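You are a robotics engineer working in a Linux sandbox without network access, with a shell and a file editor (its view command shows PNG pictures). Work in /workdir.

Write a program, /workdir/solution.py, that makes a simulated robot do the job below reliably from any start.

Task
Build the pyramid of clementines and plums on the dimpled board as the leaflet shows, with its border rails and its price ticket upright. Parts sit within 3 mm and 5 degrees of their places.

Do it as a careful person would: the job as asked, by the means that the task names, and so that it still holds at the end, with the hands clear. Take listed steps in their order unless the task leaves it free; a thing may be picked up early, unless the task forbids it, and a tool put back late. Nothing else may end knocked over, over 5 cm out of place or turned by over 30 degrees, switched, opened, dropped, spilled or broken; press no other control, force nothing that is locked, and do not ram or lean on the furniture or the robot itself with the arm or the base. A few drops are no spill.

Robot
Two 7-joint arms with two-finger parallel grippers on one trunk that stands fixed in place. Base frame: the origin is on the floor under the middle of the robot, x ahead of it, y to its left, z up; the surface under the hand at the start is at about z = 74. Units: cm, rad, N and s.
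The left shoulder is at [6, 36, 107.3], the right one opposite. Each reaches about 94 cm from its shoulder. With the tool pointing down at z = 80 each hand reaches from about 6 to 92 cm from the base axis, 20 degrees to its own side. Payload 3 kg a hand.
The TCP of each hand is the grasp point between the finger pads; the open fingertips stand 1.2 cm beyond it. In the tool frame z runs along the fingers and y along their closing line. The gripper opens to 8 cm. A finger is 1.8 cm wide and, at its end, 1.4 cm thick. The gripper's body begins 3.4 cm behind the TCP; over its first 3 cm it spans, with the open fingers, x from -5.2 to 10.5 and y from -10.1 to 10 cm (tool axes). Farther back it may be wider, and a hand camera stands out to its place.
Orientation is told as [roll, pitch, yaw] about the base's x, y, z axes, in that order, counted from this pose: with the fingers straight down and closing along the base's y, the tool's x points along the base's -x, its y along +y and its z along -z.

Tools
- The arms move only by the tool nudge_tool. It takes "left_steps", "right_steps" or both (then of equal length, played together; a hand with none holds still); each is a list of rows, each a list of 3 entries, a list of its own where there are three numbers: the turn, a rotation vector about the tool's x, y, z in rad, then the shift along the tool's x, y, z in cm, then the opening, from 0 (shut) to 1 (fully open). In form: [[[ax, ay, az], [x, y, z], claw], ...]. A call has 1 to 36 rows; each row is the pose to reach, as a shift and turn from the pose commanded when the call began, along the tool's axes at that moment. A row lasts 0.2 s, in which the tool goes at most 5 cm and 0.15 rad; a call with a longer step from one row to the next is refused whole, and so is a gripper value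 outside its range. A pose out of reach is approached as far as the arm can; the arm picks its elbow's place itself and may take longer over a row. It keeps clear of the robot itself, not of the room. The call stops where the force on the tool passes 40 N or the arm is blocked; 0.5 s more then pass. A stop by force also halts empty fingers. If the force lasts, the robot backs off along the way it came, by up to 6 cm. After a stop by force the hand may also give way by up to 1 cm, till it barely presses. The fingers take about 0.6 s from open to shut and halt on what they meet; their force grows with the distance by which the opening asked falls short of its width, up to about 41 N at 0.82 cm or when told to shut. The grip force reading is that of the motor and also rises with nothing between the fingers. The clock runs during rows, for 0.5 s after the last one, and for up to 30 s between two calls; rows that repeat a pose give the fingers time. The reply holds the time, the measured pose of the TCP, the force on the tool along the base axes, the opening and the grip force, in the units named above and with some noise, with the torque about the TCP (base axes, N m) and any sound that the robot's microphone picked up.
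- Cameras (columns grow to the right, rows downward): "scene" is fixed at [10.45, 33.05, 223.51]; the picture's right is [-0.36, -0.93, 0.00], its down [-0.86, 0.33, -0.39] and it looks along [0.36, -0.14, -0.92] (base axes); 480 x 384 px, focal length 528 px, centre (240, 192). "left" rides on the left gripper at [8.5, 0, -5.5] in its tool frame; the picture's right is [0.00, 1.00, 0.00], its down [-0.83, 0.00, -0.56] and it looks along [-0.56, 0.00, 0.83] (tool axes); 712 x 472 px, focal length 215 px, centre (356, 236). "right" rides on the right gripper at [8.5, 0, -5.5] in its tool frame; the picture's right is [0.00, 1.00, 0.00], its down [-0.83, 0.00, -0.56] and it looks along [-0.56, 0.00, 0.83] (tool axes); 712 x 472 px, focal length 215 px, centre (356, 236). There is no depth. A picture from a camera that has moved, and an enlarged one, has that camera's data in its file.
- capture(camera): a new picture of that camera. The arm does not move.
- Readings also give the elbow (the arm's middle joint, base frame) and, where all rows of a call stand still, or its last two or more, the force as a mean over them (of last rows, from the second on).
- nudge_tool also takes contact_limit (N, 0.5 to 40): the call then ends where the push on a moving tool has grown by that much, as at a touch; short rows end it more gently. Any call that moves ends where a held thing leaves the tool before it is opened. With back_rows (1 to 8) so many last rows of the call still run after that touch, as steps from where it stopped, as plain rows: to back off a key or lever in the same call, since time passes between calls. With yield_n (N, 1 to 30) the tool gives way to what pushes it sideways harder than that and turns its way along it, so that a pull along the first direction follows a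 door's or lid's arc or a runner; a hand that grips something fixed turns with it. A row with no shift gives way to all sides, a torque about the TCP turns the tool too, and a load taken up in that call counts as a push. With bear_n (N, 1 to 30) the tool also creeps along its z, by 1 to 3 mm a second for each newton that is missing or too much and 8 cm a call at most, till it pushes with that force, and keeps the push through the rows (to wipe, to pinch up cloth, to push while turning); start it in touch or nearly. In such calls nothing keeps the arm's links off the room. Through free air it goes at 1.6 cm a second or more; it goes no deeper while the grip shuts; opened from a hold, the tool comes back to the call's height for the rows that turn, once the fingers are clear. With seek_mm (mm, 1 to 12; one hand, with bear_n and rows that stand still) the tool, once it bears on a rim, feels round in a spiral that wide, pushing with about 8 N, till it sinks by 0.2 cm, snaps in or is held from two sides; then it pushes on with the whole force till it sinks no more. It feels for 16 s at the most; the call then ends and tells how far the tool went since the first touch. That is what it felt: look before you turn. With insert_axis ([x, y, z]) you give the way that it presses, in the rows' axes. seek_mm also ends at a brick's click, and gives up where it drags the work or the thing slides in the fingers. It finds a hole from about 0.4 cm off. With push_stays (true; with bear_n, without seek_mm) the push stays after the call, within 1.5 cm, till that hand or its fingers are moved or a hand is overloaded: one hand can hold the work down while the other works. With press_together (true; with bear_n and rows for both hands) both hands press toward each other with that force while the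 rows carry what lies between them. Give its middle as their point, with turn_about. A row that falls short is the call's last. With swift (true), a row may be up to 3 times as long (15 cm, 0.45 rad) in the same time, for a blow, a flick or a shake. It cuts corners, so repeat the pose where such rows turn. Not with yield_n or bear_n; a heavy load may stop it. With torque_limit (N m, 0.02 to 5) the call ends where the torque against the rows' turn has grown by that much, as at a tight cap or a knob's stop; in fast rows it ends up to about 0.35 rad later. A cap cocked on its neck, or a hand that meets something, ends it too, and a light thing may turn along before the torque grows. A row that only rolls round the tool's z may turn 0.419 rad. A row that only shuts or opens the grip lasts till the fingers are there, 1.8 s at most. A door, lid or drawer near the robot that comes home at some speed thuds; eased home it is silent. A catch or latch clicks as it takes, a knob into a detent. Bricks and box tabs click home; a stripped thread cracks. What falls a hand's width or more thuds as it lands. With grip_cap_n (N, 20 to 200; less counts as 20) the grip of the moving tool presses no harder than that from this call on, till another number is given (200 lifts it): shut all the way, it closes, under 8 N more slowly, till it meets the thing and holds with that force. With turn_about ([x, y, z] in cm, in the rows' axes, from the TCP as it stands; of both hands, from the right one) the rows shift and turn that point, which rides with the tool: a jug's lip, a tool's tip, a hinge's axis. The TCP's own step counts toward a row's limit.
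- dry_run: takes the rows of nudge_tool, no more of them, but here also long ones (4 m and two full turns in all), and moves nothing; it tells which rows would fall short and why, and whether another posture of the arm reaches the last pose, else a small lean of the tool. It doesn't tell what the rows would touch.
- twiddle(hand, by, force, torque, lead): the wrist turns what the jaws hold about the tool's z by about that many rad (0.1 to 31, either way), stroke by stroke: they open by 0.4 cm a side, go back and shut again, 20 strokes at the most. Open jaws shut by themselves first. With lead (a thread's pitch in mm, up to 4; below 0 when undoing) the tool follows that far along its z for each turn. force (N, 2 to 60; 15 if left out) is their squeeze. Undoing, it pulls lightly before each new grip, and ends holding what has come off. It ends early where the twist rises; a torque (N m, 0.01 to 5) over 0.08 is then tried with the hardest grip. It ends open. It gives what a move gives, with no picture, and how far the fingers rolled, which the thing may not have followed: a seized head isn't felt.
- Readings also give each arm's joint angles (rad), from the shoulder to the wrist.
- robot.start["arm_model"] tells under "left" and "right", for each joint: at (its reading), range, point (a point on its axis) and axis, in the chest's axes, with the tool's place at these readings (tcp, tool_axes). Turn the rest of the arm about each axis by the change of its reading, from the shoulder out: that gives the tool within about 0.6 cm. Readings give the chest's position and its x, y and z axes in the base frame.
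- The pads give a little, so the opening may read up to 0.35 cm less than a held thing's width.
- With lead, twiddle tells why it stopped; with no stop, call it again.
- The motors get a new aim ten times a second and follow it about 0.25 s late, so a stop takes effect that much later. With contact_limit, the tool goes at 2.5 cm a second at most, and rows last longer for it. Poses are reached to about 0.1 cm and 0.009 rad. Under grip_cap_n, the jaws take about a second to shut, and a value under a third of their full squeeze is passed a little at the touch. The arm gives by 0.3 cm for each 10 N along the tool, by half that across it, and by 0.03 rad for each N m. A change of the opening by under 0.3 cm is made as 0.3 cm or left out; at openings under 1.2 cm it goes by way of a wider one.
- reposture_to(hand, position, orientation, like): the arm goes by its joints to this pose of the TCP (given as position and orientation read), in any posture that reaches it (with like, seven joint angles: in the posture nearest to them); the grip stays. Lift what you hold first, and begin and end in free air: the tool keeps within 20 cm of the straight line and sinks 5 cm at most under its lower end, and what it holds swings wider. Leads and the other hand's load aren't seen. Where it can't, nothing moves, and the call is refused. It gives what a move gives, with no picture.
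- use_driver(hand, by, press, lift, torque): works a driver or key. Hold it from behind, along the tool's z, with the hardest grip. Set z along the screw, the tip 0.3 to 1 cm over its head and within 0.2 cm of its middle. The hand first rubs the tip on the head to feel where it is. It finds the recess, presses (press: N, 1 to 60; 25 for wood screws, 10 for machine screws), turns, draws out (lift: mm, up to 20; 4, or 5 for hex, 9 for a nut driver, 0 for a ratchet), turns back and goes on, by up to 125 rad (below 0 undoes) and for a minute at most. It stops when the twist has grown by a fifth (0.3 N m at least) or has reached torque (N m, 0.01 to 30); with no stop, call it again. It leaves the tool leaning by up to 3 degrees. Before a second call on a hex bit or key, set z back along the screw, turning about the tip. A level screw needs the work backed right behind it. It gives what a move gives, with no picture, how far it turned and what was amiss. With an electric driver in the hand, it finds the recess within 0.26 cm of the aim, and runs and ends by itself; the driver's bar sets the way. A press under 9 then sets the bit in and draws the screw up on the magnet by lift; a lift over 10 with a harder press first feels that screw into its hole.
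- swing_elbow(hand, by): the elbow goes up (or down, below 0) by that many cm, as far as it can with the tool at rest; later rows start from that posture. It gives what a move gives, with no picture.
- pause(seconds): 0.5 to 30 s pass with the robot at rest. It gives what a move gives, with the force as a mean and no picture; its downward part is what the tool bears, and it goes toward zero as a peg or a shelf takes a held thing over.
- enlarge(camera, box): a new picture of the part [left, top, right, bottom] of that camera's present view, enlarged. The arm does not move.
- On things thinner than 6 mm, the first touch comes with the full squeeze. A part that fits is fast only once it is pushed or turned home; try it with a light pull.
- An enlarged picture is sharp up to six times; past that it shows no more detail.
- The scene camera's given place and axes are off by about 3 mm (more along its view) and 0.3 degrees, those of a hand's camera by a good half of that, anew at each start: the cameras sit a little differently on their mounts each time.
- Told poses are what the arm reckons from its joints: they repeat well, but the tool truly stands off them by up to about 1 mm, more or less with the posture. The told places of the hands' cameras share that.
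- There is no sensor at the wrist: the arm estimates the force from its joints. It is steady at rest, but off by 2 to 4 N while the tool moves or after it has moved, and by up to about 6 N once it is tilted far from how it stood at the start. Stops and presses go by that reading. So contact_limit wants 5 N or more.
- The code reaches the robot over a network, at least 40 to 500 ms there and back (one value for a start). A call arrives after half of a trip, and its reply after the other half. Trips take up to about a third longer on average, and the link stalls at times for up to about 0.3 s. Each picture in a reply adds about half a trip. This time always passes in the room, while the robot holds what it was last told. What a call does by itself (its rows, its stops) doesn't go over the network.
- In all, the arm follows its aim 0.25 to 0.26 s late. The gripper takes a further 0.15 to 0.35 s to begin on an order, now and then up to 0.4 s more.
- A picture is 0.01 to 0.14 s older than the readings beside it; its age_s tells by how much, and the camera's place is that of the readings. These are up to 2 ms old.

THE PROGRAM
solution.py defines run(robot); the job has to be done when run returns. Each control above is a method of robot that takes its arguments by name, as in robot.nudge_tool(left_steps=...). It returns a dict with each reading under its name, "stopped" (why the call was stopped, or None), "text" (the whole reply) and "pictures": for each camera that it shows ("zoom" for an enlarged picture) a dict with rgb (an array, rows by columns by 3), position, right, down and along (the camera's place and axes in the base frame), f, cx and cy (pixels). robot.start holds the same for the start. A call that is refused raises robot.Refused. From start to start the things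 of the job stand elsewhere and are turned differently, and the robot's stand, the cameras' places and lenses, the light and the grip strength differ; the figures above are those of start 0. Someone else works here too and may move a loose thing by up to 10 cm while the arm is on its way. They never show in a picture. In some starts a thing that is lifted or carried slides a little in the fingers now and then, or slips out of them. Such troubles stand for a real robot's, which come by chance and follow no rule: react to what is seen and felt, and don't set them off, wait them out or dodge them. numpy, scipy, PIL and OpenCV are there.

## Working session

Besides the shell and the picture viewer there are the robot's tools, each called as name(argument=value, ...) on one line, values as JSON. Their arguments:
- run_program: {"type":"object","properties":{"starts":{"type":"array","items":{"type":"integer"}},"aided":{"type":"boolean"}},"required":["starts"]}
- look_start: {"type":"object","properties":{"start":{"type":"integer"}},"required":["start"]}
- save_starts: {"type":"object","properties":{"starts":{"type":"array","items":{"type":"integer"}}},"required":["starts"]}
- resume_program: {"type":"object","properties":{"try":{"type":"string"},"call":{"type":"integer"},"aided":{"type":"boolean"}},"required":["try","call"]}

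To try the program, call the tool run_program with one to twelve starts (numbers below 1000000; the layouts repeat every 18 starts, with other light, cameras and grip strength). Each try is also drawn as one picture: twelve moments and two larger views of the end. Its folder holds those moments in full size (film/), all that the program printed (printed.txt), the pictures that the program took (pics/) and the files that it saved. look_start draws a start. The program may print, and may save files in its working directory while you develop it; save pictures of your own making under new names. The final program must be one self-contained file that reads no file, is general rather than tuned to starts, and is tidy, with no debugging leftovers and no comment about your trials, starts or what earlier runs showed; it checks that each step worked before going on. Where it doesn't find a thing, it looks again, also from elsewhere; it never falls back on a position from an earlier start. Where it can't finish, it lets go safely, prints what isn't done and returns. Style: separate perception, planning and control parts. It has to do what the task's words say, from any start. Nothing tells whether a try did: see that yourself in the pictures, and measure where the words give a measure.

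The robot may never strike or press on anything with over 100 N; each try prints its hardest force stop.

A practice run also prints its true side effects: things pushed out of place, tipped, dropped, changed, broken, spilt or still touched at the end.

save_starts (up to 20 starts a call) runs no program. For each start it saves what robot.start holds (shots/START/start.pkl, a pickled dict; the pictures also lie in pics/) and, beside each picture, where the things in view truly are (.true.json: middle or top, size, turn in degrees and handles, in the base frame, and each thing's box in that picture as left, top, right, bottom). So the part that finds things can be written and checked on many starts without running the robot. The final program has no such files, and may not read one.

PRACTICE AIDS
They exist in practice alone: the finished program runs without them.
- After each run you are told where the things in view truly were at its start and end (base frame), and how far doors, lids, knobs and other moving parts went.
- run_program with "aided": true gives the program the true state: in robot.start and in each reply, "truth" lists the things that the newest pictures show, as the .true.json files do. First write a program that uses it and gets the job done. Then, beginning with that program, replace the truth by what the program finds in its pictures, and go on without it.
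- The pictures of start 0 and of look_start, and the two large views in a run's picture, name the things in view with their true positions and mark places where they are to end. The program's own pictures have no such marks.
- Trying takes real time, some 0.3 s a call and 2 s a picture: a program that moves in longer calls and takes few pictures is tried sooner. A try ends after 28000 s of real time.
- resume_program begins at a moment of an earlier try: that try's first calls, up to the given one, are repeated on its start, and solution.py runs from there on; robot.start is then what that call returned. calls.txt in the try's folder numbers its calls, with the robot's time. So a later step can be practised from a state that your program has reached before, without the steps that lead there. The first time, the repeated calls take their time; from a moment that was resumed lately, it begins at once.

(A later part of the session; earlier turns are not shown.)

```bash
cd /workdir && cat src/a_model.py src/b_vision.py
```

```text
"""Builds the fruit pyramid of the leaflet: green rails, white rails, nine clementines, four plums,
one clementine and the price ticket.  Lengths are in cm, angles in rad, places in the base frame."""
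import functools
import itertools

import cv2
import numpy as np
from scipy.ndimage import gaussian_filter1d
from scipy.optimize import least_squares
from scipy.signal import find_peaks
from scipy.sparse.csgraph import dijkstra
from scipy.spatial.transform import Rotation

# ======================================================================================================
# Model: poses, the shapes of the things and of the hand
# ======================================================================================================

X, Y, Z = np.eye(3)
FINGERS_DOWN = np.diag([-1.0, 1.0, -1.0])


def turn(vector):
    return Rotation.from_rotvec(vector).as_matrix()


def rotation_vector(axes):
    return Rotation.from_matrix(axes).as_rotvec()


def unit(v):
    return v / (np.linalg.norm(v, axis=-1, keepdims=True) + 1e-12)


def norm(v):
    return np.linalg.norm(v, axis=-1)


def ramp(x, zero, one):
    return np.clip((x - zero) / (one - zero), 0.0, 1.0)


def wrap(angle, period=2 * np.pi):
    return (angle + period / 2) % period - period / 2


class Pose:
    def __init__(self, p=(0, 0, 0), axes=None):
        self.p = np.array(p, float)
        self.R = np.eye(3) if axes is None else 1.5 * axes - 0.5 * axes @ axes.T @ axes  # kept orthonormal

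    @staticmethod
    def level(x, y, z, yaw=0.0):
        return Pose((x, y, z), turn(Z * yaw))

    def __matmul__(self, other):
        return Pose(self.R @ other.p + self.p, self.R @ other.R)

    def inv(self):
        return Pose(-self.R.T @ self.p, self.R.T)

    def out(self, points):
        return np.asarray(points, float) @ self.R.T + self.p

    def into(self, points):
        return (np.asarray(points, float) - self.p) @ self.R

    def shifted(self, shift):
        return Pose(self.p + shift, self.R)

    def changed(self, twist):
        """Shifted by twist[:3] and turned by twist[3:], both along its own axes."""
        return self @ Pose(twist[:3], turn(twist[3:]))

    def levelled(self):
        return Pose.level(*self.p, self.yaw)

    @property
    def yaw(self):
        return float(np.arctan2(self.R[1, 0], self.R[0, 0]))

    @property
    def tilt(self):
        return float(np.arccos(np.clip(self.R[2, 2], -1, 1)))


@functools.lru_cache(None)
def unit_wire(*counts):
    edges = [np.roll(np.stack(np.broadcast_arrays(np.linspace(-1, 1, count), a, b), 1), axis, 1)
             for axis, count in enumerate(counts) for a in (-1, 1) for b in (-1, 1)]
    return np.unique(np.concatenate(edges), axis=0)


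class Box:
    def __init__(self, pose, half):
        self.pose, self.half = pose, np.array(half, float)

    @staticmethod
    def span(x, y, z):
        low, high = np.array([sorted(x), sorted(y), sorted(z)], float).T
        return Box(Pose((low + high) / 2), (high - low) / 2)

    def placed(self, pose):
        return Box(pose @ self.pose, self.half)

    def wire(self, step):
        """Points along the twelve edges."""
        return self.pose.out(self.half * unit_wire(*(2 * self.half / step + 2).astype(int)))

    def probes(self, step=999):
        """Points, and a radius, that stand for the solid where it pokes into another.  A sheet does so with its edges."""
        return self.wire(min(step, 2.0) if self.half.min() < 0.3 else step), 0

    def distance(self, points):
        x, y, z = np.moveaxis(np.abs(self.pose.into(points)) - self.half, -1, 0)
        outside = np.sqrt(np.maximum(x, 0) ** 2 + np.maximum(y, 0) ** 2 + np.maximum(z, 0) ** 2)
        return outside + np.minimum(np.maximum(np.maximum(x, y), z), 0)

    def hides(self, eye, points, grow):
        start, half = self.pose.into(eye), self.half + grow
        ray = self.pose.into(points) - start
        ray = np.where(np.abs(ray) < 1e-9, 1e-9, ray)
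        a, b = (-half - start) / ray, (half - start) / ray
        enter, leave = np.minimum(a, b).max(-1), np.maximum(a, b).min(-1)
        return (enter < leave) & (enter < 1) & (leave > 0)


class Ball:
    def __init__(self, centre, radius):
        self.centre, self.radius = np.array(centre, float), radius

    def placed(self, pose):
        return Ball(pose.out(self.centre), self.radius)

    def probes(self, step=None):
        return self.centre[None], self.radius

    def distance(self, points):
        return norm(points - self.centre) - self.radius

    def hides(self, eye, points, grow):
        ray = points - eye
        t = np.clip((ray @ (self.centre - eye)) / (ray * ray).sum(-1), 0, 1)
        return norm(eye + ray * t[..., None] - self.centre) < self.radius + grow


TABLE_Z = 74.0
TABLE_HALF, TABLE_THICK = (24.5, 60.0), 2.2
FRUIT_R = 2.47

# The board's frame: on the table under the middle dimple, x along the slot, y away from the slot.
BOARD_X, BOARD_Y, BOARD_TOP = (-11.2, 11.2), (-13.8, 11.2), 2.2
DIMPLE_PITCH, DIMPLE_R = 5.6, 1.28
PEG_AT, PEG_R, PEG_TOP = 9.4, 0.4, 5.5
SLOT_Y, SLOT_HALF, SLOT_BLOCK_HALF, SLOT_TOP, SLOT_FLOOR = -12.8, (4.07, 0.23), (4.8, 0.8), 3.4, 2.4

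# A rail's, the ticket's and its holder's frame: in the middle of the foot, x along the length.
RAIL_HALF, RAIL_BODY, RAIL_SIDE, RAIL_TOP, HOLE_R = 10.6, 8.3, 1.0, 2.8, 0.46
TICKET_HALF, TICKET_TOP, TICKET_FOOT, TICKET_LEAN = (4.0, 0.17), 5.0, 0.6, 0.1
TEXT_LINES, BLANK_LINES = (2.05, 3.9), (0.6, 1.1, 3.0, 4.7)
HOLDER_HALF, HOLDER_TOP, TRAY_TOP = (5.0, 2.0), 1.5, 1.2

# The leaflet's frame: in the middle of its front foot, x towards the wall.
LEAFLET_HALF, LEAFLET_SLANT, LEAFLET_LEAN, LEAFLET_DEPTH = 21.05, 30.3, np.radians(20), 14.6
LEAFLET_FACE = Pose((0, 0, 0.2), turn(Y * LEAFLET_LEAN))

FRUITS = ("clementine", "plum")
RAILS = ("green rail", "white rail")
WIDTH = {"green rail": 2 * RAIL_SIDE, "white rail": 2 * RAIL_SIDE, "ticket": 2 * TICKET_HALF[1],
         "clementine": 2 * FRUIT_R, "plum": 2 * FRUIT_R}
HEIGHT = {"green rail": RAIL_TOP, "white rail": RAIL_TOP, "ticket": TICKET_TOP}
DIMPLES = DIMPLE_PITCH * np.array(list(itertools.product((-1, 0, 1), repeat=2)), float)
PEGS = PEG_AT * np.array(list(itertools.product((-1, 1), repeat=2)), float)


def both(half):
    return -half, half


def rail_solids(tab):
    return [Box.span(both(RAIL_BODY), both(RAIL_SIDE), (0, RAIL_TOP)), Box.span(both(RAIL_HALF), both(RAIL_SIDE), tab)]


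SOLIDS = {
    "table": [],
    "board": [Box.span(BOARD_X, BOARD_Y, (0, BOARD_TOP)),
              Box.span(both(SLOT_BLOCK_HALF[0]), SLOT_Y + np.array(both(SLOT_BLOCK_HALF[1])), (0, SLOT_TOP))]
    + [Box(Pose((x, y, PEG_TOP / 2)), (PEG_R, PEG_R, PEG_TOP / 2)) for x, y in PEGS],
    "green rail": rail_solids((0, RAIL_TOP / 2)),
    "white rail": rail_solids((RAIL_TOP / 2, RAIL_TOP)),
    "ticket": [Box.span(both(TICKET_HALF[0]), both(TICKET_HALF[1]), (0, TICKET_TOP))],
    "holder": [Box.span(both(HOLDER_HALF[0]), both(HOLDER_HALF[1]), (0, HOLDER_TOP))],
    "leaflet": [Box.span((0, 0.5), both(LEAFLET_HALF), (0, LEAFLET_SLANT)).placed(LEAFLET_FACE),
                Box.span((7.0, LEAFLET_DEPTH), both(13.0), (0, 18.5))],
    "clementine": [Ball((0, 0, 0), FRUIT_R)],
    "plum": [Ball((0, 0, 0), FRUIT_R)],
}


def height_of(kind, roll):
    """How high a rail or the ticket is once it has rolled over by so many quarter turns."""
    return (WIDTH if roll % 2 else HEIGHT)[kind]


def rolled(kind, roll):
    """From the upright frame to the frame of the foot that it has then."""
    return Pose(Z * height_of(kind, roll) / 2, turn(X * roll * np.pi / 2)) @ Pose(-Z * HEIGHT[kind] / 2)


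class Thing:
    """It may sit in a place, or have a hold: its pose in a tool's frame.  One that has fallen may have a roll."""

    def __init__(self, kind, pose, roll=0):
        self.kind, self.pose, self.roll = kind, pose, roll
        self.place = self.hold = None

    @property
    def width(self):
        return height_of(self.kind, self.roll + 1)

    @property
    def height(self):
        return height_of(self.kind, self.roll)

    @property
    def flat(self):
        return self.kind == "ticket" and self.roll % 2 == 1

    def solids_at(self, pose):
        return [solid.placed(pose @ rolled(self.kind, self.roll) if self.roll else pose) for solid in SOLIDS[self.kind]]

    @property
    def solids(self):
        return self.solids_at(self.pose)

    def gap_to(self, other):
        return min(solid.distance(points).min() - radius
                   for points, radius in (own.probes(1.0) for own in self.solids) for solid in other.solids)


def solids_of(things, but=None):
    return [solid for thing in things if thing is not but for solid in thing.solids]


class Place:
    """Where a part belongs, in the board's frame."""

    def __init__(self, kind, pose):
        self.kind, self.pose = kind, pose

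    def miss(self, board, pose):
        """By what distance and angle a part at a pose is off this place; either of its ends may lie either way."""
        off = (board.pose @ self.pose).inv() @ pose
        return norm(off.p), 0.0 if self.kind in FRUITS else max(off.tilt, abs(wrap(off.yaw, np.pi)))


def leaflet_steps():
    """The places of each step of the leaflet, in its order.  The clementines beside the middles of the rails come
    first, since the fingers need the corners empty for them."""
    first = BOARD_TOP + np.sqrt(FRUIT_R ** 2 - DIMPLE_R ** 2)
    rise = np.sqrt((2 * FRUIT_R) ** 2 - DIMPLE_PITCH ** 2 / 2)
    pockets = itertools.product(both(DIMPLE_PITCH / 2), repeat=2)
    return [[Place("green rail", Pose((0, y, BOARD_TOP))) for y in both(PEG_AT)],
            [Place("white rail", Pose.level(x, 0, BOARD_TOP, np.pi / 2)) for x in both(PEG_AT)],
            [Place("clementine", Pose((x, y, first))) for x, y in DIMPLES if (x == 0) != (y == 0)],
            [Place("clementine", Pose((x, y, first))) for x, y in DIMPLES if (x == 0) == (y == 0)],
            [Place("plum", Pose((x, y, first + rise))) for x, y in pockets],
            [Place("clementine", Pose((0, 0, first + 2 * rise)))],
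            [Place("ticket", Pose((0, SLOT_Y, SLOT_FLOOR)))]]


STEPS = leaflet_steps()
PLACES = [place for step in STEPS for place in step]

# The hand, in the tool frame, and the arm.
CAMERA_MOUNT = Pose((8.5, 0, -5.47), np.array([[0, 1, 0], [-0.8268, 0, -0.5625], [-0.5625, 0, 0.8268]]).T)
FULL_GAP, FINGER_TIP = 8.0, 1.25
HAND_BODY = [Box.span(both(2.1), both(9.4), (-4.3, -3.3)), Box.span(both(2.2), both(10.1), (-11.0, -4.2))]
HAND_OUTLINE = Box.span(both(2.1), both(10.1), (-11.0, -4.0))
HAND_FITTINGS = [Box.span(both(1.6), both(9.3), (-13.6, -11.0)), Box.span((-5.3, 0), both(1.8), (-8.2, -4.3)),
                 Box.span((0, 8.0), both(0.7), (-10.0, -6.6)),
                 Box.span(both(1.7), both(1.3), (-2.5, 0.05)).placed(CAMERA_MOUNT)]
SHOULDER = np.array([6.0, 36.0, 107.3])
WRIST_BACK, WRIST_ASIDE, STRETCH, WRIST_TURN = 20.7, 8.8, (23.0, 71.0), np.radians((-197, 107))


def finger_solids(gap):
    """The fingers in the tool frame: the pad, and the shank that leads outwards from it."""
    parts = []
    for side in (-1, 1):
        inner = gap / 2
        parts.append(Box.span(both(0.9), (side * inner, side * (inner + 1.4)), (-0.6, FINGER_TIP)))
        knee = Pose((0, side * (inner + 1.4), 0.2), turn(X * side * 0.42))
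        parts.append(Box.span(both(1.05), (0, -side * 1.1), (-3.7, 0)).placed(knee))
    return parts


# ======================================================================================================
# Perception: pictures, colours and edges
# ======================================================================================================

DARK_INSIDE = np.ones(3) / np.sqrt(3)
BRIGHT_INSIDE = -DARK_INSIDE
ANY_STEP = np.zeros(3)
GREEN_INSIDE = np.array([1.0, -1.0, 0.0]) * 2.0
RED_INSIDE = -GREEN_INSIDE
ORANGE_INSIDE = np.array([-1.0, 0.3, 0.7])


def told_pose(picture):
    return Pose(picture["position"], np.array([picture["right"], picture["down"], picture["along"]], float).T)


class Camera:
    """How far a hand camera sits off its told place, and the colour in which it sees the table top."""

    def __init__(self):
        self.offset = np.zeros(6)
        self.balance = np.ones(3, np.float32)


class View:
    """One picture of a hand camera."""

    def __init__(self, picture, camera, tool, gap):
        self.told, self.camera, self.f = told_pose(picture), camera, picture["f"]
        self.centre = np.array([picture["cx"], picture["cy"]]) - 0.5
        self.tool, self.hand = tool, [part.placed(tool) for part in finger_solids(gap) + [HAND_OUTLINE]]
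        self.image = cv2.GaussianBlur(np.asarray(picture["rgb"], np.float32), (0, 0), 0.7)
        self.image /= np.percentile(self.image[:410, :, 1], 75)
        self.size = np.array(self.image.shape[1::-1])
        self.slopes = [cv2.Sobel(self.image, -1, 1 - k, k, ksize=3, scale=1 / 8) for k in (0, 1)]

    @property
    def pose(self):
        return self.told.changed(self.camera.offset)

    def project(self, points, pose=None):
        local = (pose or self.pose).into(points)
        return self.centre + self.f * local[..., :2] / np.maximum(local[..., 2:], 1e-3)

    def sees(self, points, solids=(), own=()):
        """Which points lie in the picture, hidden neither by the hand nor by solids nor by their own thing."""
        eye, pixels = self.pose.p, self.project(points)
        seen = ((pixels > 3) & (pixels < self.size - 4)).all(-1)
        for parts, grow in ((self.hand, 0.25), (solids, 0.12), (own, -0.04)):
            for part in parts:
                seen[seen] = ~part.hides(eye, points[seen], grow)
        return seen

    def sample(self, image, pixels):
        pixels = pixels.astype(np.float32)
        return cv2.remap(image, pixels[..., 0], pixels[..., 1], cv2.INTER_LINEAR, borderMode=cv2.BORDER_REPLICATE)

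    def shade(self, name, pixels):
        """How much the pixels have the named colour, from 0 to 1; or their log brightness."""
        logs = np.log(self.sample(self.image, pixels) / self.camera.balance + 0.04)
        light = logs[..., 1]
        red, blue = logs[..., 0] - light, logs[..., 2] - light
        if name == "light":
            return light
        if name == "clementine":
            return ramp(red, 0.22, 0.36) * ramp(red - blue, 0.55, 0.8)
        if name == "plum":
            return ramp(red, 0.08, 0.18) * ramp(blue, 0.12, 0.25)
        if name == "green rail":
            return ramp(red, -0.15, -0.3) * ramp(blue, 0.25, 0.12)
        if name == "brown":
            return ramp(red, 0.07, 0.14) * ramp(blue, 0.1, 0.02) * ramp(red - blue, 0.75, 0.55)
        if name == "table":
            return ramp(np.hypot(red, blue), 0.08, 0.04) * ramp(light, -1.2, -0.8)
        if name == "tray":
            return ramp(blue, 0.3, 0.42) * ramp(red, -0.25, -0.15)
        if name == "ticket":
            return ramp(light, -0.7, -1.1) * ramp(red, 0.1, 0.03) * ramp(blue, 0.4, 0.28)
        return ramp(np.hypot(red + 0.03, blue - 0.1), 0.2, 0.12) * ramp(light, -0.1, 0.25)
< truncated lines 376-379 >
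...xels found and how strong the edges are there."""
        pixels = self.project(points)
        along = unit(self.project(points + 0.05 * tangents) - pixels)
        normals = along[:, ::-1] * [1, -1]
        normals *= np.where(((self.project(points + 0.05 * outwards) - pixels) * normals).sum(-1) < 0, -1, 1)[:, None]
        span = np.maximum(reach * self.f / self.pose.into(points)[:, 2], 2.0)
        steps = np.linspace(-1, 1, 41)
        line = pixels[:, None] + normals[:, None] * (span[:, None] * steps)[..., None]
        slope = sum(self.sample(self.slopes[k], line + side * along[:, None]) * normals[:, k, None, None]
                    for k in (0, 1) for side in (-1, 0, 1)) / (3 * self.camera.balance)
        grey = slope.mean(-1, keepdims=True)
        answer = np.where(cues.any(-1)[:, None], (slope * cues[:, None]).sum(-1), norm(grey + 2.5 * (slope - grey)))
        peaks = (answer[:, 1:-1] >= answer[:, :-2]) & (answer[:, 1:-1] > answer[:, 2:])
        best = 1 + np.argmax(peaks * answer[:, 1:-1] * np.exp(-steps[1:-1] ** 2), axis=1)
        rows = np.arange(len(points))
        strength = np.maximum(answer[rows, best], 0) * peaks[rows, best - 1]
        crest = np.maximum(answer - 0.7 * strength[:, None], 0)
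        crest *= np.abs(steps - steps[best][:, None]) * span[:, None] < np.maximum(1.5, 0.06 * span[:, None])
        middle = (crest * steps).sum(1) / (crest.sum(1) + 1e-9)
        return normals, pixels + normals * (middle * span)[:, None], strength


class Edges:
    """Points on a thing's edges, in its own frame.  An edge with two faces counts only as an outline."""

    def __init__(self):
        self.rows = np.zeros((0, 6, 3))

    def add(self, points, tangents, outwards, cue, faces=(0 * X, 0 * X)):
        self.rows = np.concatenate([self.rows, np.stack(np.broadcast_arrays(points, tangents, outwards, cue, *faces), 1)])
        return self

    def line(self, a, b, outward, cue, step, faces=(0 * X, 0 * X)):
        a, b = np.array(a, float), np.array(b, float)
        count = max(2, int(norm(b - a) / step))
        shares = (np.arange(count) + 0.75) / (count + 0.5)
        return self.add(a + shares[:, None] * (b - a), unit(b - a), outward, cue, faces)

    def rectangle(self, x, y, z, cue, step):
        for k, side in enumerate((-1, 1)):
            self.line((x[k], y[0], z), (x[k], y[1], z), side * X, cue, step)
            self.line((x[0], y[k], z), (x[1], y[k], z), side * Y, cue, step)
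        return self

    def circle(self, centre, radius, cue, count):
        angles = np.arange(count) * 2 * np.pi / count
        spokes = np.stack([np.cos(angles), np.sin(angles), 0 * angles], 1)
        return self.add(centre + radius * spokes, np.cross(Z, spokes), spokes, cue)

    def prism(self, profile, half, cue, step):
        """The outline of a profile (x, z; anticlockwise) that is drawn out along y."""
        corners = [np.array([x, 0, z], float) for x, z in profile]
        for before, a, b in zip(np.roll(corners, 1, 0), corners, np.roll(corners, -1, 0)):
            face, last = unit(np.cross(Y, b - a)), unit(np.cross(Y, a - before))
            for side in (-Y, Y):
                self.line(a + side * half, b + side * half, face + side, cue, step, (face, side))
            if last @ (b - a) < 0:
                self.line(a - Y * half, a + Y * half, face + last, cue, min(step, 0.3), (face, last))
        return self

    def placed(self, pose):
        self.rows[:, [0, 1, 2, 4, 5]] = self.rows[:, [0, 1, 2, 4, 5]] @ pose.R.T
        self.rows[:, 0] += pose.p
        return self

    def keep_upper_faces(self):
        self.rows = self.rows[(self.rows[:, 4:, 2] > 0.9).any(1)]
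        self.rows[:, 2, 2] = self.rows[:, 4:] = 0

    def facing(self, eye):
        sides = [((eye - self.rows[:, 0]) * self.rows[:, k]).sum(-1) for k in (4, 5)]
        return self.rows[sides[0] * sides[1] <= 0]


def oblong(half, top):
    return [(-half, 0), (half, 0), (half, top), (-half, top)]


def model_edges():
    board = Edges().prism(oblong(BOARD_X[1], BOARD_TOP), np.ptp(BOARD_Y) / 2, RED_INSIDE, 1.0)
    board.rows[:, 0, 1] += np.mean(BOARD_Y)
    for x, y in DIMPLES:
        board.circle(np.array([x, y, BOARD_TOP]), DIMPLE_R, DARK_INSIDE, 24)
    for half, cue in ((SLOT_BLOCK_HALF, BRIGHT_INSIDE), (SLOT_HALF, DARK_INSIDE)):
        board.rectangle(both(half[0]), SLOT_Y + np.array(both(half[1])), SLOT_TOP, cue, 0.5)
    leaflet = Edges().line(*LEAFLET_FACE.out([-Y * LEAFLET_HALF, Y * LEAFLET_HALF]), -Z, BRIGHT_INSIDE, 0.7)
    for side in (-Y, Y):
        leaflet.line(*LEAFLET_FACE.out([side * LEAFLET_HALF, side * LEAFLET_HALF + Z * LEAFLET_SLANT]), side,
                     BRIGHT_INSIDE, 0.7)
    table = Edges().prism(oblong(TABLE_HALF[0], TABLE_THICK), TABLE_HALF[1], BRIGHT_INSIDE, 1.5)
    table.rows = table.rows[table.rows[:, 0, 0] < TABLE_HALF[0]]
    table.rows[:, 0, 2] -= TABLE_THICK
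    return {"board": board, "leaflet": leaflet, "table": table,
            "holder": Edges().prism(oblong(HOLDER_HALF[0], HOLDER_TOP), HOLDER_HALF[1], RED_INSIDE, 0.4)}


def rail_edges(kind, roll):
    """A white rail has the shape of a green one upside down.  Only its upper faces stand out from the table."""
    tab, white = RAIL_TOP / 2, kind == "white rail"
    profile = [(-RAIL_HALF, 0), (RAIL_HALF, 0), (RAIL_HALF, tab), (RAIL_BODY, tab), (RAIL_BODY, RAIL_TOP),
               (-RAIL_BODY, RAIL_TOP), (-RAIL_BODY, tab), (-RAIL_HALF, tab)]
    roll = (roll + 2 * white) % 4
    edges = Edges().prism(profile, RAIL_SIDE, BRIGHT_INSIDE if white else GREEN_INSIDE, 0.4).placed(rolled(kind, roll))
    if white:
        edges.keep_upper_faces()
    for x in both(PEG_AT) if roll % 2 == 0 else ():
        edges.circle(np.array([x, 0, RAIL_TOP if roll else tab]), HOLE_R, DARK_INSIDE, 20)
    return edges


def ticket_edges(roll):
    """A flat ticket may border on hollows that are darker than itself."""
    edges = Edges().prism(oblong(TICKET_HALF[0], TICKET_TOP), TICKET_HALF[1], ANY_STEP if roll % 2 else DARK_INSIDE, 0.25)
    return edges.placed(rolled("ticket", roll))


EDGES = {(kind, 0): edges for kind, edges in model_edges().items()}
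EDGES.update({(kind, roll): rail_edges(kind, roll) for kind in RAILS for roll in range(4)})
EDGES.update({("ticket", roll): ticket_edges(roll) for roll in range(4)})


def edges_from(thing, eye):
    """The rows (point, tangent, outward, cue) of the thing's edges as they face an eye."""
    eye = thing.pose.into(eye)
    if thing.kind not in FRUITS:
        return EDGES[thing.kind, thing.roll].facing(eye)
    share = min(FRUIT_R / norm(eye), 0.95)
    axes = np.linalg.svd(eye[None])[2][[1, 2, 0]]
    axes[1:] = np.cross(unit(eye), axes[0]), unit(eye)
    cue = ORANGE_INSIDE if thing.kind == "clementine" else ANY_STEP
    rows = Edges().circle(Z * FRUIT_R * share, FRUIT_R * np.sqrt(1 - share ** 2), cue, 48).rows
    rows[:, :3] = rows[:, :3] @ axes
    return rows


class Sighting:
    """The edges of one thing as they were traced in one view."""

    def __init__(self, thing, view, others, reach):
        rows = edges_from(thing, view.pose.p)
        own = [] if thing.kind in FRUITS else thing.solids
        rows = rows[view.sees(thing.pose.out(rows[:, 0]), solids_of(others, thing), own)]
        self.view, self.points, self.count = view, thing.pose.out(rows[:, 0]), len(rows)
        self.crosswise = np.abs(rows[:, 1, 0]) < 0.7
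        if self.count:
            self.normals, self.pixels, strength = view.trace(
                self.points, rows[:, 1] @ thing.pose.R.T, rows[:, 2] @ thing.pose.R.T, rows[:, 3], reach)
            self.weights = ramp(strength, 0.01, 0.03)
            self.scale = view.f / view.pose.into(self.points)[:, 2]

    def misses(self, motion, camera_pose):
        """How many pixels each model edge lies off the traced one once the thing has made a motion."""
        return ((self.view.project(motion.out(self.points), camera_pose) - self.pixels) * self.normals).sum(-1)


ON_A_LEVEL = (3.0, 3.0, 1e-3, 1e-4, 1e-4, 0.3)
NEAR_A_LEVEL = (3.0, 3.0, 0.3, 0.006, 0.006, 0.3)
PROPPED_UP = (3.0, 3.0, 1.0, 1e-4, 0.15, 0.3)
LYING = (3.0, 3.0, 0.5, 0.1, 0.1, 0.3)
ON_PEGS = (0.3, 0.3, 0.3, 0.01, 0.03, 0.03)
IN_A_SLOT = (0.03, 0.1, 0.03, 0.05, 0.003, 0.01)
NO_TURN = (1e-4, 1e-4, 1e-4)
IN_A_POCKET = (0.5, 0.5, 0.3) + NO_TURN
REACHES, SHORT_OF_TEXT = (0.7, 0.45, 0.25, 0.15), (0.35, 0.35, 0.25, 0.15)


def freedom_of(thing):
    """How far a loose thing may well be off."""
    if thing.kind in FRUITS:
        return (1, 1, 0.3) + NO_TURN
    return PROPPED_UP if thing.kind in RAILS and abs(thing.pose.p[2] - TABLE_Z) > 0.05 else ON_A_LEVEL


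def carry(thing, riders, pose):
    motion = pose @ thing.pose.inv()
    for member in (thing, *riders):
        member.pose = motion @ member.pose


def fit(thing, views, others, freedom=ON_A_LEVEL, reaches=REACHES, riders=()):
    """Moves the thing, with its riders, onto its edges in the views; freedom tells how far it may well be off along
    and about its own axes.  Returns the share of the edge points in sight that were found, and their number."""
    start, freedom, twist = thing.pose, np.array(freedom), np.zeros(6)
    for reach in reaches:
        sightings = [s for s in (Sighting(m, view, others, reach) for m in (thing, *riders) for view in views) if s.count]
        if sum(s.count for s in sightings) < 8:
            return 0.0, 0
        weights = np.concatenate([s.weights for s in sightings])
        scales = np.concatenate([s.scale for s in sightings])
        eyes, back = [s.view.pose for s in sightings], thing.pose.inv()

        def misses(t):
            motion = start.changed(t) @ back
            return np.concatenate([s.misses(motion, eye) for s, eye in zip(sightings, eyes)])

        for _ in range(4):
            miss = misses(twist)
            slopes = np.stack([(misses(twist + d) - miss) * 1e4 for d in np.eye(6) * 1e-4], 1)
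            trust = weights * np.minimum(scales / 6, 1) ** 2 / (1 + (miss / np.maximum(0.5, 0.25 * reach * scales)) ** 2) ** 2
            twist = twist - np.linalg.solve(slopes.T * trust @ slopes + np.diag(freedom ** -2),
                                            slopes.T * trust @ miss + twist / freedom ** 2)
        carry(thing, riders, start.changed(twist))
    found = weights * (np.abs(misses(twist)) < np.maximum(1.0 if len(views) == 1 else 1.4, 0.07 * scales))
    share, ends = np.average(found, weights=scales ** 2), np.concatenate([s.crosswise for s in sightings])
    if thing.kind in RAILS and ends.sum() > 4:  # only its ends tell where a rail lies along its length
        share *= min(0.4 + found[ends].mean(), 1)
    return float(share), len(found)


def refit(thing, views, others, freedom, nudges, reaches=REACHES, riders=()):
    """Like fit, but starts again from nudged poses as long as the edges are not found well.  Keeps the best fit."""
    best, start, pose = 0.0, thing.pose, thing.pose
    for nudge in [np.zeros(6), *nudges]:
        carry(thing, riders, start.changed(np.array(nudge, float)))
        support, count = fit(thing, views, others, freedom, reaches, riders)
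        if count > 12 and support > best + 0.05:
            best, pose = support, thing.pose
        if best > 0.75:
            break
    carry(thing, riders, pose)
    return best


def fit_edge_on(ticket, view, sunk):
    """A ticket between the fingers is seen edge-on.  How it has slid and swung in its plane shows only in the steps of
    brightness at its three corners in sight; no other step may lie between those, except at the pads.  Points of the
    plane are complex numbers.  sunk is how deep it stands in a slot.  Returns the share of the corners that were found."""
    grip, eye = (complex(*ticket.pose.into(point)[::2]) for point in (view.tool.p, view.pose.p))
    near = np.sign(eye.real) * TICKET_HALF[0]
    corners = np.array([complex(-near, TICKET_TOP), complex(near, TICKET_TOP), complex(near, sunk)])

    def slid(points, slip):
        return grip + complex(*slip[:2]) + (points - grip) * np.exp(1j * slip[2])

    def bearings(slip):
        return np.angle((slid(corners, slip) - eye) / (grip - eye))

    sweep = np.linspace(-0.9, 0.9, 901)
    line = eye + (grip - eye) * np.exp(1j * sweep)
    points = np.outer(line.real, X) + np.outer(line.imag, Z) + np.outer((-0.06, 0, 0.06), Y)[:, None]
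    light = view.sample(view.image, view.project(ticket.pose.out(points))).mean((0, 2)) + 0.04
    steps = np.abs(gaussian_filter1d(light, 2, order=1)) / gaussian_filter1d(light, 15)
    grain = np.median(steps[(sweep > bearings(np.zeros(3)).min()) & (sweep < bearings(np.zeros(3)).max())])
    peaks = [peak for peak in find_peaks(steps, 4 * grain)[0] if abs(sweep[peak]) > 0.13]
    angles, marks = np.append(sweep[peaks], 0), np.append(ramp(steps[peaks], 3 * grain, 8 * grain), 0)
    options = []
    for choice in itertools.product(*([-1, *np.flatnonzero(np.abs(angles[:-1] - at) < 0.2)] for at in bearings(np.zeros(3)))):
        seen, weights = angles[list(choice)], marks[list(choice)]
        result = least_squares(lambda s: np.append((bearings(s) - seen) * weights / 0.003, s / (0.2, 0.3, 0.06)), np.zeros(3))
        at = bearings(result.x)
        strays = marks @ ((angles > at.min()) & (angles < at.max()) & (np.abs(angles - at[:, None]).min(0) > 0.012))
        merit = weights.sum() - 0.7 * strays - 0.4 * np.log1p(3 * result.cost) - result.cost / 40
        options.append((merit, weights.mean(), result.x))
    _, support, slip = max(options, key=lambda option: option[0])
    foot = slid(0, slip)
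    ticket.pose = ticket.pose.changed(np.array([foot.real, 0, foot.imag, 0, -slip[2], 0]))
    return float(support)


def calibrate(camera, board, views, others):
    """Finds how the camera sits on its mount from views of the board with the hand turned differently.
    The unknowns are the camera's offset, the board's x, y and yaw, and the arm's own error in each view."""
    doubt = np.array([0.1, 0.1, 0.25, 0.005, 0.005, 0.004, 3.0, 3.0, 0.3] + [0.06, 0.06, 0.06] * len(views))
    start, state = board.pose, np.concatenate([camera.offset, np.zeros(len(doubt) - 6)])
    own = [start] * len(views)
    for reach in (0.6, 0.3, 0.15):
        sightings = [Sighting(Thing("board", pose), view, [o for o in others if o is not board], reach)
                     for pose, view in zip(own, views)]

        def poses(s):
            return [(start @ Pose.level(s[6], s[7], 0, s[8])).shifted(error) for error in s[9:].reshape(-1, 3)]

        def misses(s):
            parts = [g.misses(new @ old.inv(), g.view.told.changed(s[:6])) * g.weights
                     for g, new, old in zip(sightings, poses(s), own) if g.count]
            return np.concatenate(parts + [1.2 * s / doubt])

        state = least_squares(misses, state, x_scale=doubt, loss="soft_l1", f_scale=0.4).x
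        camera.offset, own = state[:6], poses(state)
    board.pose = start @ Pose.level(state[6], state[7], 0, state[8])
```

```bash
cd /workdir && cat src/c_search.py
```

```text
# ======================================================================================================
# Perception: searching the table for things
# ======================================================================================================

SIDEWAYS = [(x, y, 0, 0, 0, 0) for x, y in ((1.2, 0), (-1.2, 0), (0, 1.2), (0, -1.2))]
RAIL_NUDGES = [np.insert(step, 2, (0, 0, 0)) for step in np.concatenate(both(np.diag([1.2, 0.7, 0.06])))]


class Chart:
    """What some views show of level planes over a part of the room, as maps with rows along x."""

    def __init__(self, views, low, high, cell, solids=()):
        self.views, self.low, self.cell, self.solids = views, np.array(low, float), cell, solids
        self.x, self.y = np.meshgrid(np.arange(low[0], high[0], cell), np.arange(low[1], high[1], cell), indexing="ij")
        self.planes = {}

    def plane(self, z):
        if z not in self.planes:
            points = np.stack([self.x, self.y, np.full_like(self.x, z)], -1)
            self.planes[z] = []
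            for view in self.views:
                coarse = view.sees(points[::2, ::2], self.solids)
                seen = coarse.repeat(2, 0).repeat(2, 1)[:self.x.shape[0], :self.x.shape[1]]
                weight = seen * (30 / norm(points - view.pose.p)) ** 4
                self.planes[z].append((view, view.project(points), weight))
        return self.planes[z]

    def map(self, name, z, unseen=0.0):
        total, weights = 1e-4 * unseen, 1e-4
        for view, pixels, weight in self.plane(z):
            total, weights = total + weight * view.shade(name, pixels), weights + weight
        return (total / weights).astype(np.float32)

    def pits(self, z, radius):
        """How much darker a disc is than the ring around it."""
        light = self.map("light", z)
        return ramp(self.correlate(light, [(ring(1.5 * radius), 1), (ring(0.65 * radius), -1)]), 0.03, 0.3)

    def correlate(self, image, groups, yaw=0.0):
        """At each cell, the weighted sum of the image's means over groups of points around it."""
        size = int(max(norm(points).max() for points, _ in groups) / self.cell) + 2
        kernel = np.zeros((2 * size + 1, 2 * size + 1), np.float32)
        for points, weight in groups:
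            cells = np.rint(points @ turn(Z * yaw)[:2, :2].T / self.cell).astype(int) + size
            np.add.at(kernel, (cells[:, 0], cells[:, 1]), weight / len(points))
        return cv2.filter2D(image.astype(np.float32), -1, kernel, borderType=cv2.BORDER_CONSTANT)

    def match(self, layers, yaws, z, count=1, apart=1.5):
        """The best level poses for a template of layers (map, groups), each with its score."""
        best, best_yaw = np.full(self.x.shape, -np.inf), np.zeros(self.x.shape)
        for yaw in yaws:
            score = sum(self.correlate(image, groups, yaw) for image, groups in layers)
            best_yaw[score > best] = yaw
            best = np.maximum(best, score)
        found = []
        for _ in range(count):
            at = np.unravel_index(np.argmax(best), best.shape)
            found.append((float(best[at]), Pose.level(self.x[at], self.y[at], z, best_yaw[at])))
            best[np.hypot(self.x - self.x[at], self.y - self.y[at]) < apart] = -np.inf
        return found


def patch(x, y, step=0.25):
    spans = [np.linspace(a, b, int((b - a) / step) + 1) for a, b in (x, y)]
    return np.stack(np.meshgrid(*spans), -1).reshape(-1, 2)


def frame(x, y, inner, outer, step=0.25):
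    """The points between two distances outside a rectangle (inside it, where they are below 0)."""
    points = patch((x[0] - outer, x[1] + outer), (y[0] - outer, y[1] + outer), step)
    return points[(np.abs(points - [np.mean(x), np.mean(y)]) - [np.ptp(x) / 2, np.ptp(y) / 2]).max(-1) >= inner]


def ring(radius):
    angles = np.arange(24) * np.pi / 12
    return radius * np.stack([np.cos(angles), np.sin(angles)], 1)


def disc(radius):
    points = patch(both(radius), both(radius))
    return points[norm(points) <= radius]


def degrees(first, last, step):
    return np.radians(np.arange(first, last + 1e-6, step))


def find_table(views):
    """The table top is brighter than what lies beyond its front and its ends."""
    chart = Chart(views, (0, -110), (125, 110), 1.0)
    light = chart.map("light", TABLE_Z, -1.0)
    depth, width = TABLE_HALF
    groups = []
    for side in (-1, 1):
        groups.append((patch(-depth + side * np.array([1.5, 1.5]), both(width), 1.0), side))
        groups += [(patch((-depth, depth / 2), (end - np.sign(end) * side * 1.5,) * 2, 1.0), side / 2) for end in both(width)]
    score, pose = chart.match([(light, groups)], degrees(-20, 20, 1), TABLE_Z)[0]
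    table = Thing("table", pose)
    return table if score > 0.5 and fit(table, views, [], reaches=(2.0, 1.2, 0.6, 0.3))[0] > 0.4 else None


def set_balance(view, table):
    """The commonest colour on the table top is its own."""
    points = patch((1 - TABLE_HALF[0], 6), both(TABLE_HALF[1] - 1), 0.5)
    points = table.pose.out(np.column_stack([points, 0 * points[:, 0]]))
    logs = np.log(view.sample(view.image, view.project(points[view.sees(points)])[None])[0] + 1e-3)
    logs = logs[logs[:, 1] > np.median(logs[:, 1]) - 0.1]
    chroma = logs - logs[:, 1:2]
    tint = np.median(chroma, axis=0)
    for share in (60, 40, 30):
        off = norm(chroma - tint)
        tint = np.median(chroma[off <= np.percentile(off, share)], axis=0)
    view.camera.balance = np.exp(tint)


def table_chart(views, table, cell=0.25, solids=()):
    corners = table.pose.out([(x, y, 0) for x in both(TABLE_HALF[0]) for y in both(TABLE_HALF[1])])
    return Chart(views, corners.min(0)[:2] - 1, corners.max(0)[:2] + 1, cell, solids)


def find_leaflet(views, table):
    """The leaflet stands on the far half of the table.  Its foot is where its paper begins to hide the table top;
    only its side edges tell where it stands along that line."""
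    chart = table_chart(views, table, 0.5)
    wide, sides = both(LEAFLET_HALF - 0.5), np.array([0, LEAFLET_HALF + 1.5])
    beside = np.concatenate([patch((-1.5, 1.5), both(1.0)) + side * sides for side in (-1, 1)])
    layers = [(chart.map("white", TABLE_Z), [(patch((0.5, 3), wide), 1), (patch((-2.5, -0.5), wide), -1), (beside, -0.5)]),
              (chart.map("table", TABLE_Z), [(patch((0.5, 8), wide), -1), (patch((-1.5, -0.5), wide), 0.5), (beside, 0.5)]),
              (chart.x < table.pose.p[0] + 3, [(np.zeros((1, 2)), -9)])]
    options = []
    for (_, pose), aside in itertools.product(chart.match(layers, [table.pose.yaw], TABLE_Z, 2, 3.0), range(-14, 15, 2)):
        leaflet = Thing("leaflet", pose @ Pose(Y * aside))
        options.append((fit(leaflet, views, [], ON_A_LEVEL[:5] + (1e-4,), (1.5, 1.0, 0.5, 0.3))[0], leaflet))
    support, leaflet = max(options, key=lambda option: option[0])
    return leaflet if support > 0.75 - 0.04 * len(views) else None


def fit_board(pose, places, views, others, freedom=NEAR_A_LEVEL):
    """Fits a board that has these places filled, from a pose.  Returns the support and the level pose."""
    board, parts = Thing("board", pose), [Thing(place.kind, pose @ place.pose) for place in places]
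    support, count = fit(board, views, others + parts + [board], freedom, riders=[p for p in parts if p.kind in RAILS])
    return support * (count > 40), board.pose.levelled()


def find_board(views, table, others, places, headings):
    """The board, by its dimples, its outline and its rails.  As the dimples repeat, several guesses are compared.
    They may leave the table's level a little, as the camera need not be calibrated yet."""
    chart = table_chart(views, table, 0.3, solids_of(others))
    top = TABLE_Z + BOARD_TOP
    brown, bare = chart.map("brown", top), chart.map("table", top)
    inside, outside = frame(BOARD_X, BOARD_Y, -2.0, -0.5), frame(BOARD_X, BOARD_Y, 0.5, 1.5)
    layers = [(chart.pits(top, DIMPLE_R) * brown, [(DIMPLES, 1)]), (brown - bare, [(inside, 0.5), (outside, -0.3)])]
    bar = np.pad(patch(both(RAIL_BODY), both(0.7)), ((0, 0), (0, 1)))
    layers += [(chart.map(place.kind, top + RAIL_TOP), [(place.pose.out(bar)[:, :2], 0.25)])
               for place in places if place.kind in RAILS]
    guesses = [pose for heading in headings for _, pose in chart.match(layers, heading + degrees(-45, 45, 3), TABLE_Z, 3, 2.0)]
    fits = [fit_board(pose, places, views, others) for pose in guesses]
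    note("  guesses", sorted([round(f[0], 2) for f in fits])[::-1][:4])
    best = max(fits, key=lambda option: option[0])[1]
    fits = [fit_board(best.shifted([x, y, 0]), places, views, others) for x, y in ((0, 0), *(0.35 * unit(PEGS)))]
    support, pose = max(fits, key=lambda option: option[0])
    return support, Pose.level(*pose.p[:2], TABLE_Z, pose.yaw)


def in_sight(thing, view, others):
    """The share of the thing's edges that a view shows."""
    points = thing.pose.out(edges_from(thing, view.pose.p)[:, 0])
    return view.sees(points, solids_of(others, thing)).mean()


def could_lie(rail, others):
    """Whether a rail rests on the table or the board, and runs through neither the board nor the leaflet nor another rail."""
    foot = rail.pose.out(np.linspace(-RAIL_BODY, RAIL_BODY, 9)[:, None] * X)
    solids = solids_of(other for other in others if other.kind in RAILS + ("board", "leaflet"))
    board = solids_of(other for other in others if other.kind == "board")
    rests = abs(foot[:, 2].min() - TABLE_Z) < 0.6 or any(solid.distance(foot).min() < 1.6 for solid in board)
    return rests and all(solid.distance(foot + Z * rail.height / 2).min() > 0.3 for solid in solids)


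def vouches(view, rail, others):
    """Whether a view shows enough of a rail, with one of its ends, and it is not a known one taken for nearer than it is."""
    known = [face_of(other, view.pose.p) for other in others if other.kind == rail.kind]
    return (in_sight(rail, view, others) > 0.45 and Sighting(rail, view, others, REACHES[-1]).crosswise.sum() > 4
            and all(rail.solids[0].hides(view.pose.p, face, 0).mean() < 0.5 for face in known))


def fit_rail(kind, pose, rolls, views, others):
    """The rail at about this pose, with the one of the rolls that fits best, or None."""
    options = []
    for roll in rolls:
        rail = Thing(kind, pose, roll)
        support = refit(rail, views, others, freedom_of(rail), RAIL_NUDGES, (1.0,) + REACHES)
        margin = support - (0.8 if pose.p[2] > TABLE_Z else 0.72 if roll else 0.55)
        if margin > 0 and could_lie(rail, others) and any(vouches(view, rail, others) for view in views):
            options.append((support + 0.2 * margin, rail))
    return max(options, key=lambda option: option[0])[1] if options else None


def find_rails(kind, count, views, table, others, fallen):
    """Up to count rails of a kind, besides those among the others.  A fallen one may have rolled over or lie on something."""
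    chart = table_chart(views, table, solids=[s for other in others if other.kind == "leaflet" for s in other.solids])
    found = []
    for level, rolls in itertools.product((0, 1.3, 2.6, 4.6), ((0, 2), (1, 3))) if fallen else [(0, (0,))]:
        foot, top, side = TABLE_Z + level, height_of(kind, rolls[0]), height_of(kind, rolls[0] + 1) / 2
        length, holes = (RAIL_HALF, top) if kind == "white rail" and not rolls[0] else (RAIL_BODY, top / 2)
        bar = [(patch(both(length - 0.2), both(side - 0.2)), 1), (frame(both(RAIL_HALF), both(side), 0.4, 1.0), -0.6)]
        layers = [(chart.map(kind, foot + top), bar),
                  (chart.pits(foot + holes, HOLE_R * 1.1), [(np.array([[-PEG_AT, 0], [PEG_AT, 0]]), 0.3 * (not rolls[0]))])]
        for score, pose in chart.match(layers, degrees(0, 178, 2), foot, count + 4, 2.5):
            if score > 0.55 and all(rail.solids[0].distance(pose.p + Z) > 0.3 for rail in others + found if rail.kind == kind):
                found += filter(None, [fit_rail(kind, pose, rolls, views, others + found)])
            if len(found) == count:
                return found
    return found


def face_of(part, eye):
    """Points that show a part's colour to an eye."""
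    if part.kind in RAILS:
        return part.pose.out(np.insert(patch(both(RAIL_BODY - 0.5), both(0.5), 0.5), 2, RAIL_TOP, axis=1))
    if part.kind == "ticket":
        return part.pose.out([(x, 0, z) for x in np.linspace(*both(TICKET_HALF[0] - 0.5), 18) for z in BLANK_LINES[2:]])
    rim, to_eye = edges_from(part, eye)[::3, 0], unit(eye - part.pose.p)
    return part.pose.p + FRUIT_R * np.concatenate([unit(rim * share + to_eye * (1 - share) * 2) for share in (0.3, 0.5, 0.7)])


def colour_share(part, views, others):
    """How much of the part's visible face has its colour; near views count most.  1 if next to none is visible."""
    total = weight = 1e-12
    for view in views:
        face, nearness = face_of(part, view.pose.p), norm(view.pose.p - part.pose.p) ** -4
        face = face[view.sees(face, solids_of(others, part))]
        if len(face) > 5:
            total += view.shade(part.kind, view.project(face)[None]).sum() * nearness
            weight += len(face) * nearness
    return total / weight


def find_fruits(kind, count, views, table, others, fallen):
    """Up to count fruits of a kind, besides those among the others.  A fallen one may lie on something."""
    chart = table_chart(views, table, 0.4, [s for other in others if other.kind == "leaflet" for s in other.solids])
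    guesses = []
    for height in (2.8, 4.8, 7.2) if fallen else (2.8,):
        layers = [(chart.map(kind, TABLE_Z + height), [(disc(2.5), 1), (ring(3.4), -0.25)])]
        guesses += chart.match(layers, [0.0], TABLE_Z + height, 20, 3.0)
    found = []
    for score, pose in sorted(guesses, key=lambda guess: -guess[0]):
        known = [other for other in others + found if other.kind in FRUITS]
        if score < 0.45 or len(found) == count or any(norm(pose.p - other.pose.p) < 3.0 for other in known):
            continue
        fruit = Thing(kind, pose)
        support, number = fit(fruit, views, others + found, (1.0, 1.0, 1.0) + NO_TURN, (1.0,) + REACHES)
        if support > 0.5 and number > 15 and colour_share(fruit, views, others + found) > 0.6 \
                and fruit.pose.p[2] > TABLE_Z + 1.8 and all(norm(fruit.pose.p - other.pose.p) > 4.3 for other in known):
            found.append(fruit)
    return found


def find_ticket(views, table, others, enough):
    """The ticket and the holder that it stands in, if both show enough of their edges.  The ticket is told from a
    shadow by its two lines of text."""
    chart = table_chart(views, table, solids=solids_of(others))
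    x, y, foot = both(HOLDER_HALF[0]), both(HOLDER_HALF[1]), TABLE_Z + TICKET_FOOT
    text, blank = ([chart.map("light", foot + height) for height in lines] for lines in (TEXT_LINES, BLANK_LINES[1:]))
    face = [(patch(both(TICKET_HALF[0] - 0.5), (0, 0)), 1), (np.array([(end, 0) for end in both(TICKET_HALF[0] + 1.5)]), -0.5)]
    layers = [(chart.map("brown", TABLE_Z + HOLDER_TOP, 0.3), [(frame(x, y, -0.9, -0.1), 1), (frame(x, y, 1.0, 2.0), -1)]),
              (ramp(np.min(text, axis=0) - np.max(blank, axis=0), 0.0, 0.2), face),
              (sum(chart.map("ticket", foot + height, 0.2) for height in BLANK_LINES[1:]) / 5, face)]
    for score, pose in chart.match(layers, degrees(0, 177, 3), TABLE_Z, 3, 1.0):
        holder, ticket = Thing("holder", pose), Thing("ticket", pose.shifted(Z * TICKET_FOOT))
        support = refit(holder, views, others + [ticket], ON_A_LEVEL, SIDEWAYS[:2], riders=[ticket])
        support = min(support, fit(Thing("ticket", ticket.pose), views, others + [holder], IN_A_SLOT)[0])
        note("  upright", score, support, colour_share(ticket, views, others + [holder]))
        if score > 1.2 and support > enough:
            return [ticket, holder]
    return []


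def match_text(chart, levels, yaws):
    """The score and the pose of the best match of a flat ticket's two lines of text, which also tell its top from its foot."""
    text, blank = (np.concatenate([patch(both(3.3), (TICKET_TOP / 2 - height,) * 2) for height in lines])
                   for lines in (TEXT_LINES, BLANK_LINES))
    border, beyond = (frame(both(TICKET_HALF[0]), both(TICKET_TOP / 2), *span) for span in ((-0.4, -0.15), (0.15, 0.4)))
    matches = []
    for foot in TABLE_Z + np.array(levels):
        layers = [(chart.map("light", foot + WIDTH["ticket"]), [(text, 1), (blank, -1)]),
                  (chart.map("ticket", foot + WIDTH["ticket"]), [(border, 1), (beyond, -0.5)])]
        matches += chart.match(layers, yaws, foot)
    return max(matches, key=lambda match: match[0])


def fit_flat_ticket(ticket, views, others):
    """Finds a ticket that lies on its face within a few cm of its pose, at any height.  Returns the support."""
    chart = Chart(views, ticket.pose.p[:2] - 8, ticket.pose.p[:2] + 8, 0.1)
    yaws = ticket.pose.yaw + np.pi * (ticket.roll == 3) + degrees(-10, 10, 2)
    (score, ticket.pose), ticket.roll = match_text(chart, np.arange(0, 2.5, 0.3), yaws), 1
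    support = refit(ticket, views, others, LYING, [(0, 0, 0, *way, 0) for way in 0.3 * unit(PEGS)], SHORT_OF_TEXT)
    note("  flat", score, support, ticket.pose.p, np.degrees(ticket.pose.yaw), np.degrees(ticket.pose.tilt))
    return support * (score > 1.0)


def find_flat_ticket(views, table, others):
    chart = table_chart(views, table, solids=solids_of(other for other in others if other.kind == "leaflet"))
    ticket = Thing("ticket", match_text(chart, [TRAY_TOP / 2], degrees(0, 356, 4))[1], 1)
    support = fit_flat_ticket(ticket, views, others)
    return ticket if support > 0.55 and all(ticket.gap_to(other) > -0.4 for other in others if other.kind != "holder") else None


def tray_share(view, points, things):
    """The share of those points in sight that lie on one of the trays that the fruit came on."""
    points = points * [1, 1, 0] + Z * (TABLE_Z + TRAY_TOP)
    points = points[view.sees(points, solids_of(things))]
    return float(view.shade("tray", view.project(points)[None]).mean()) if len(points) else 0.5
```

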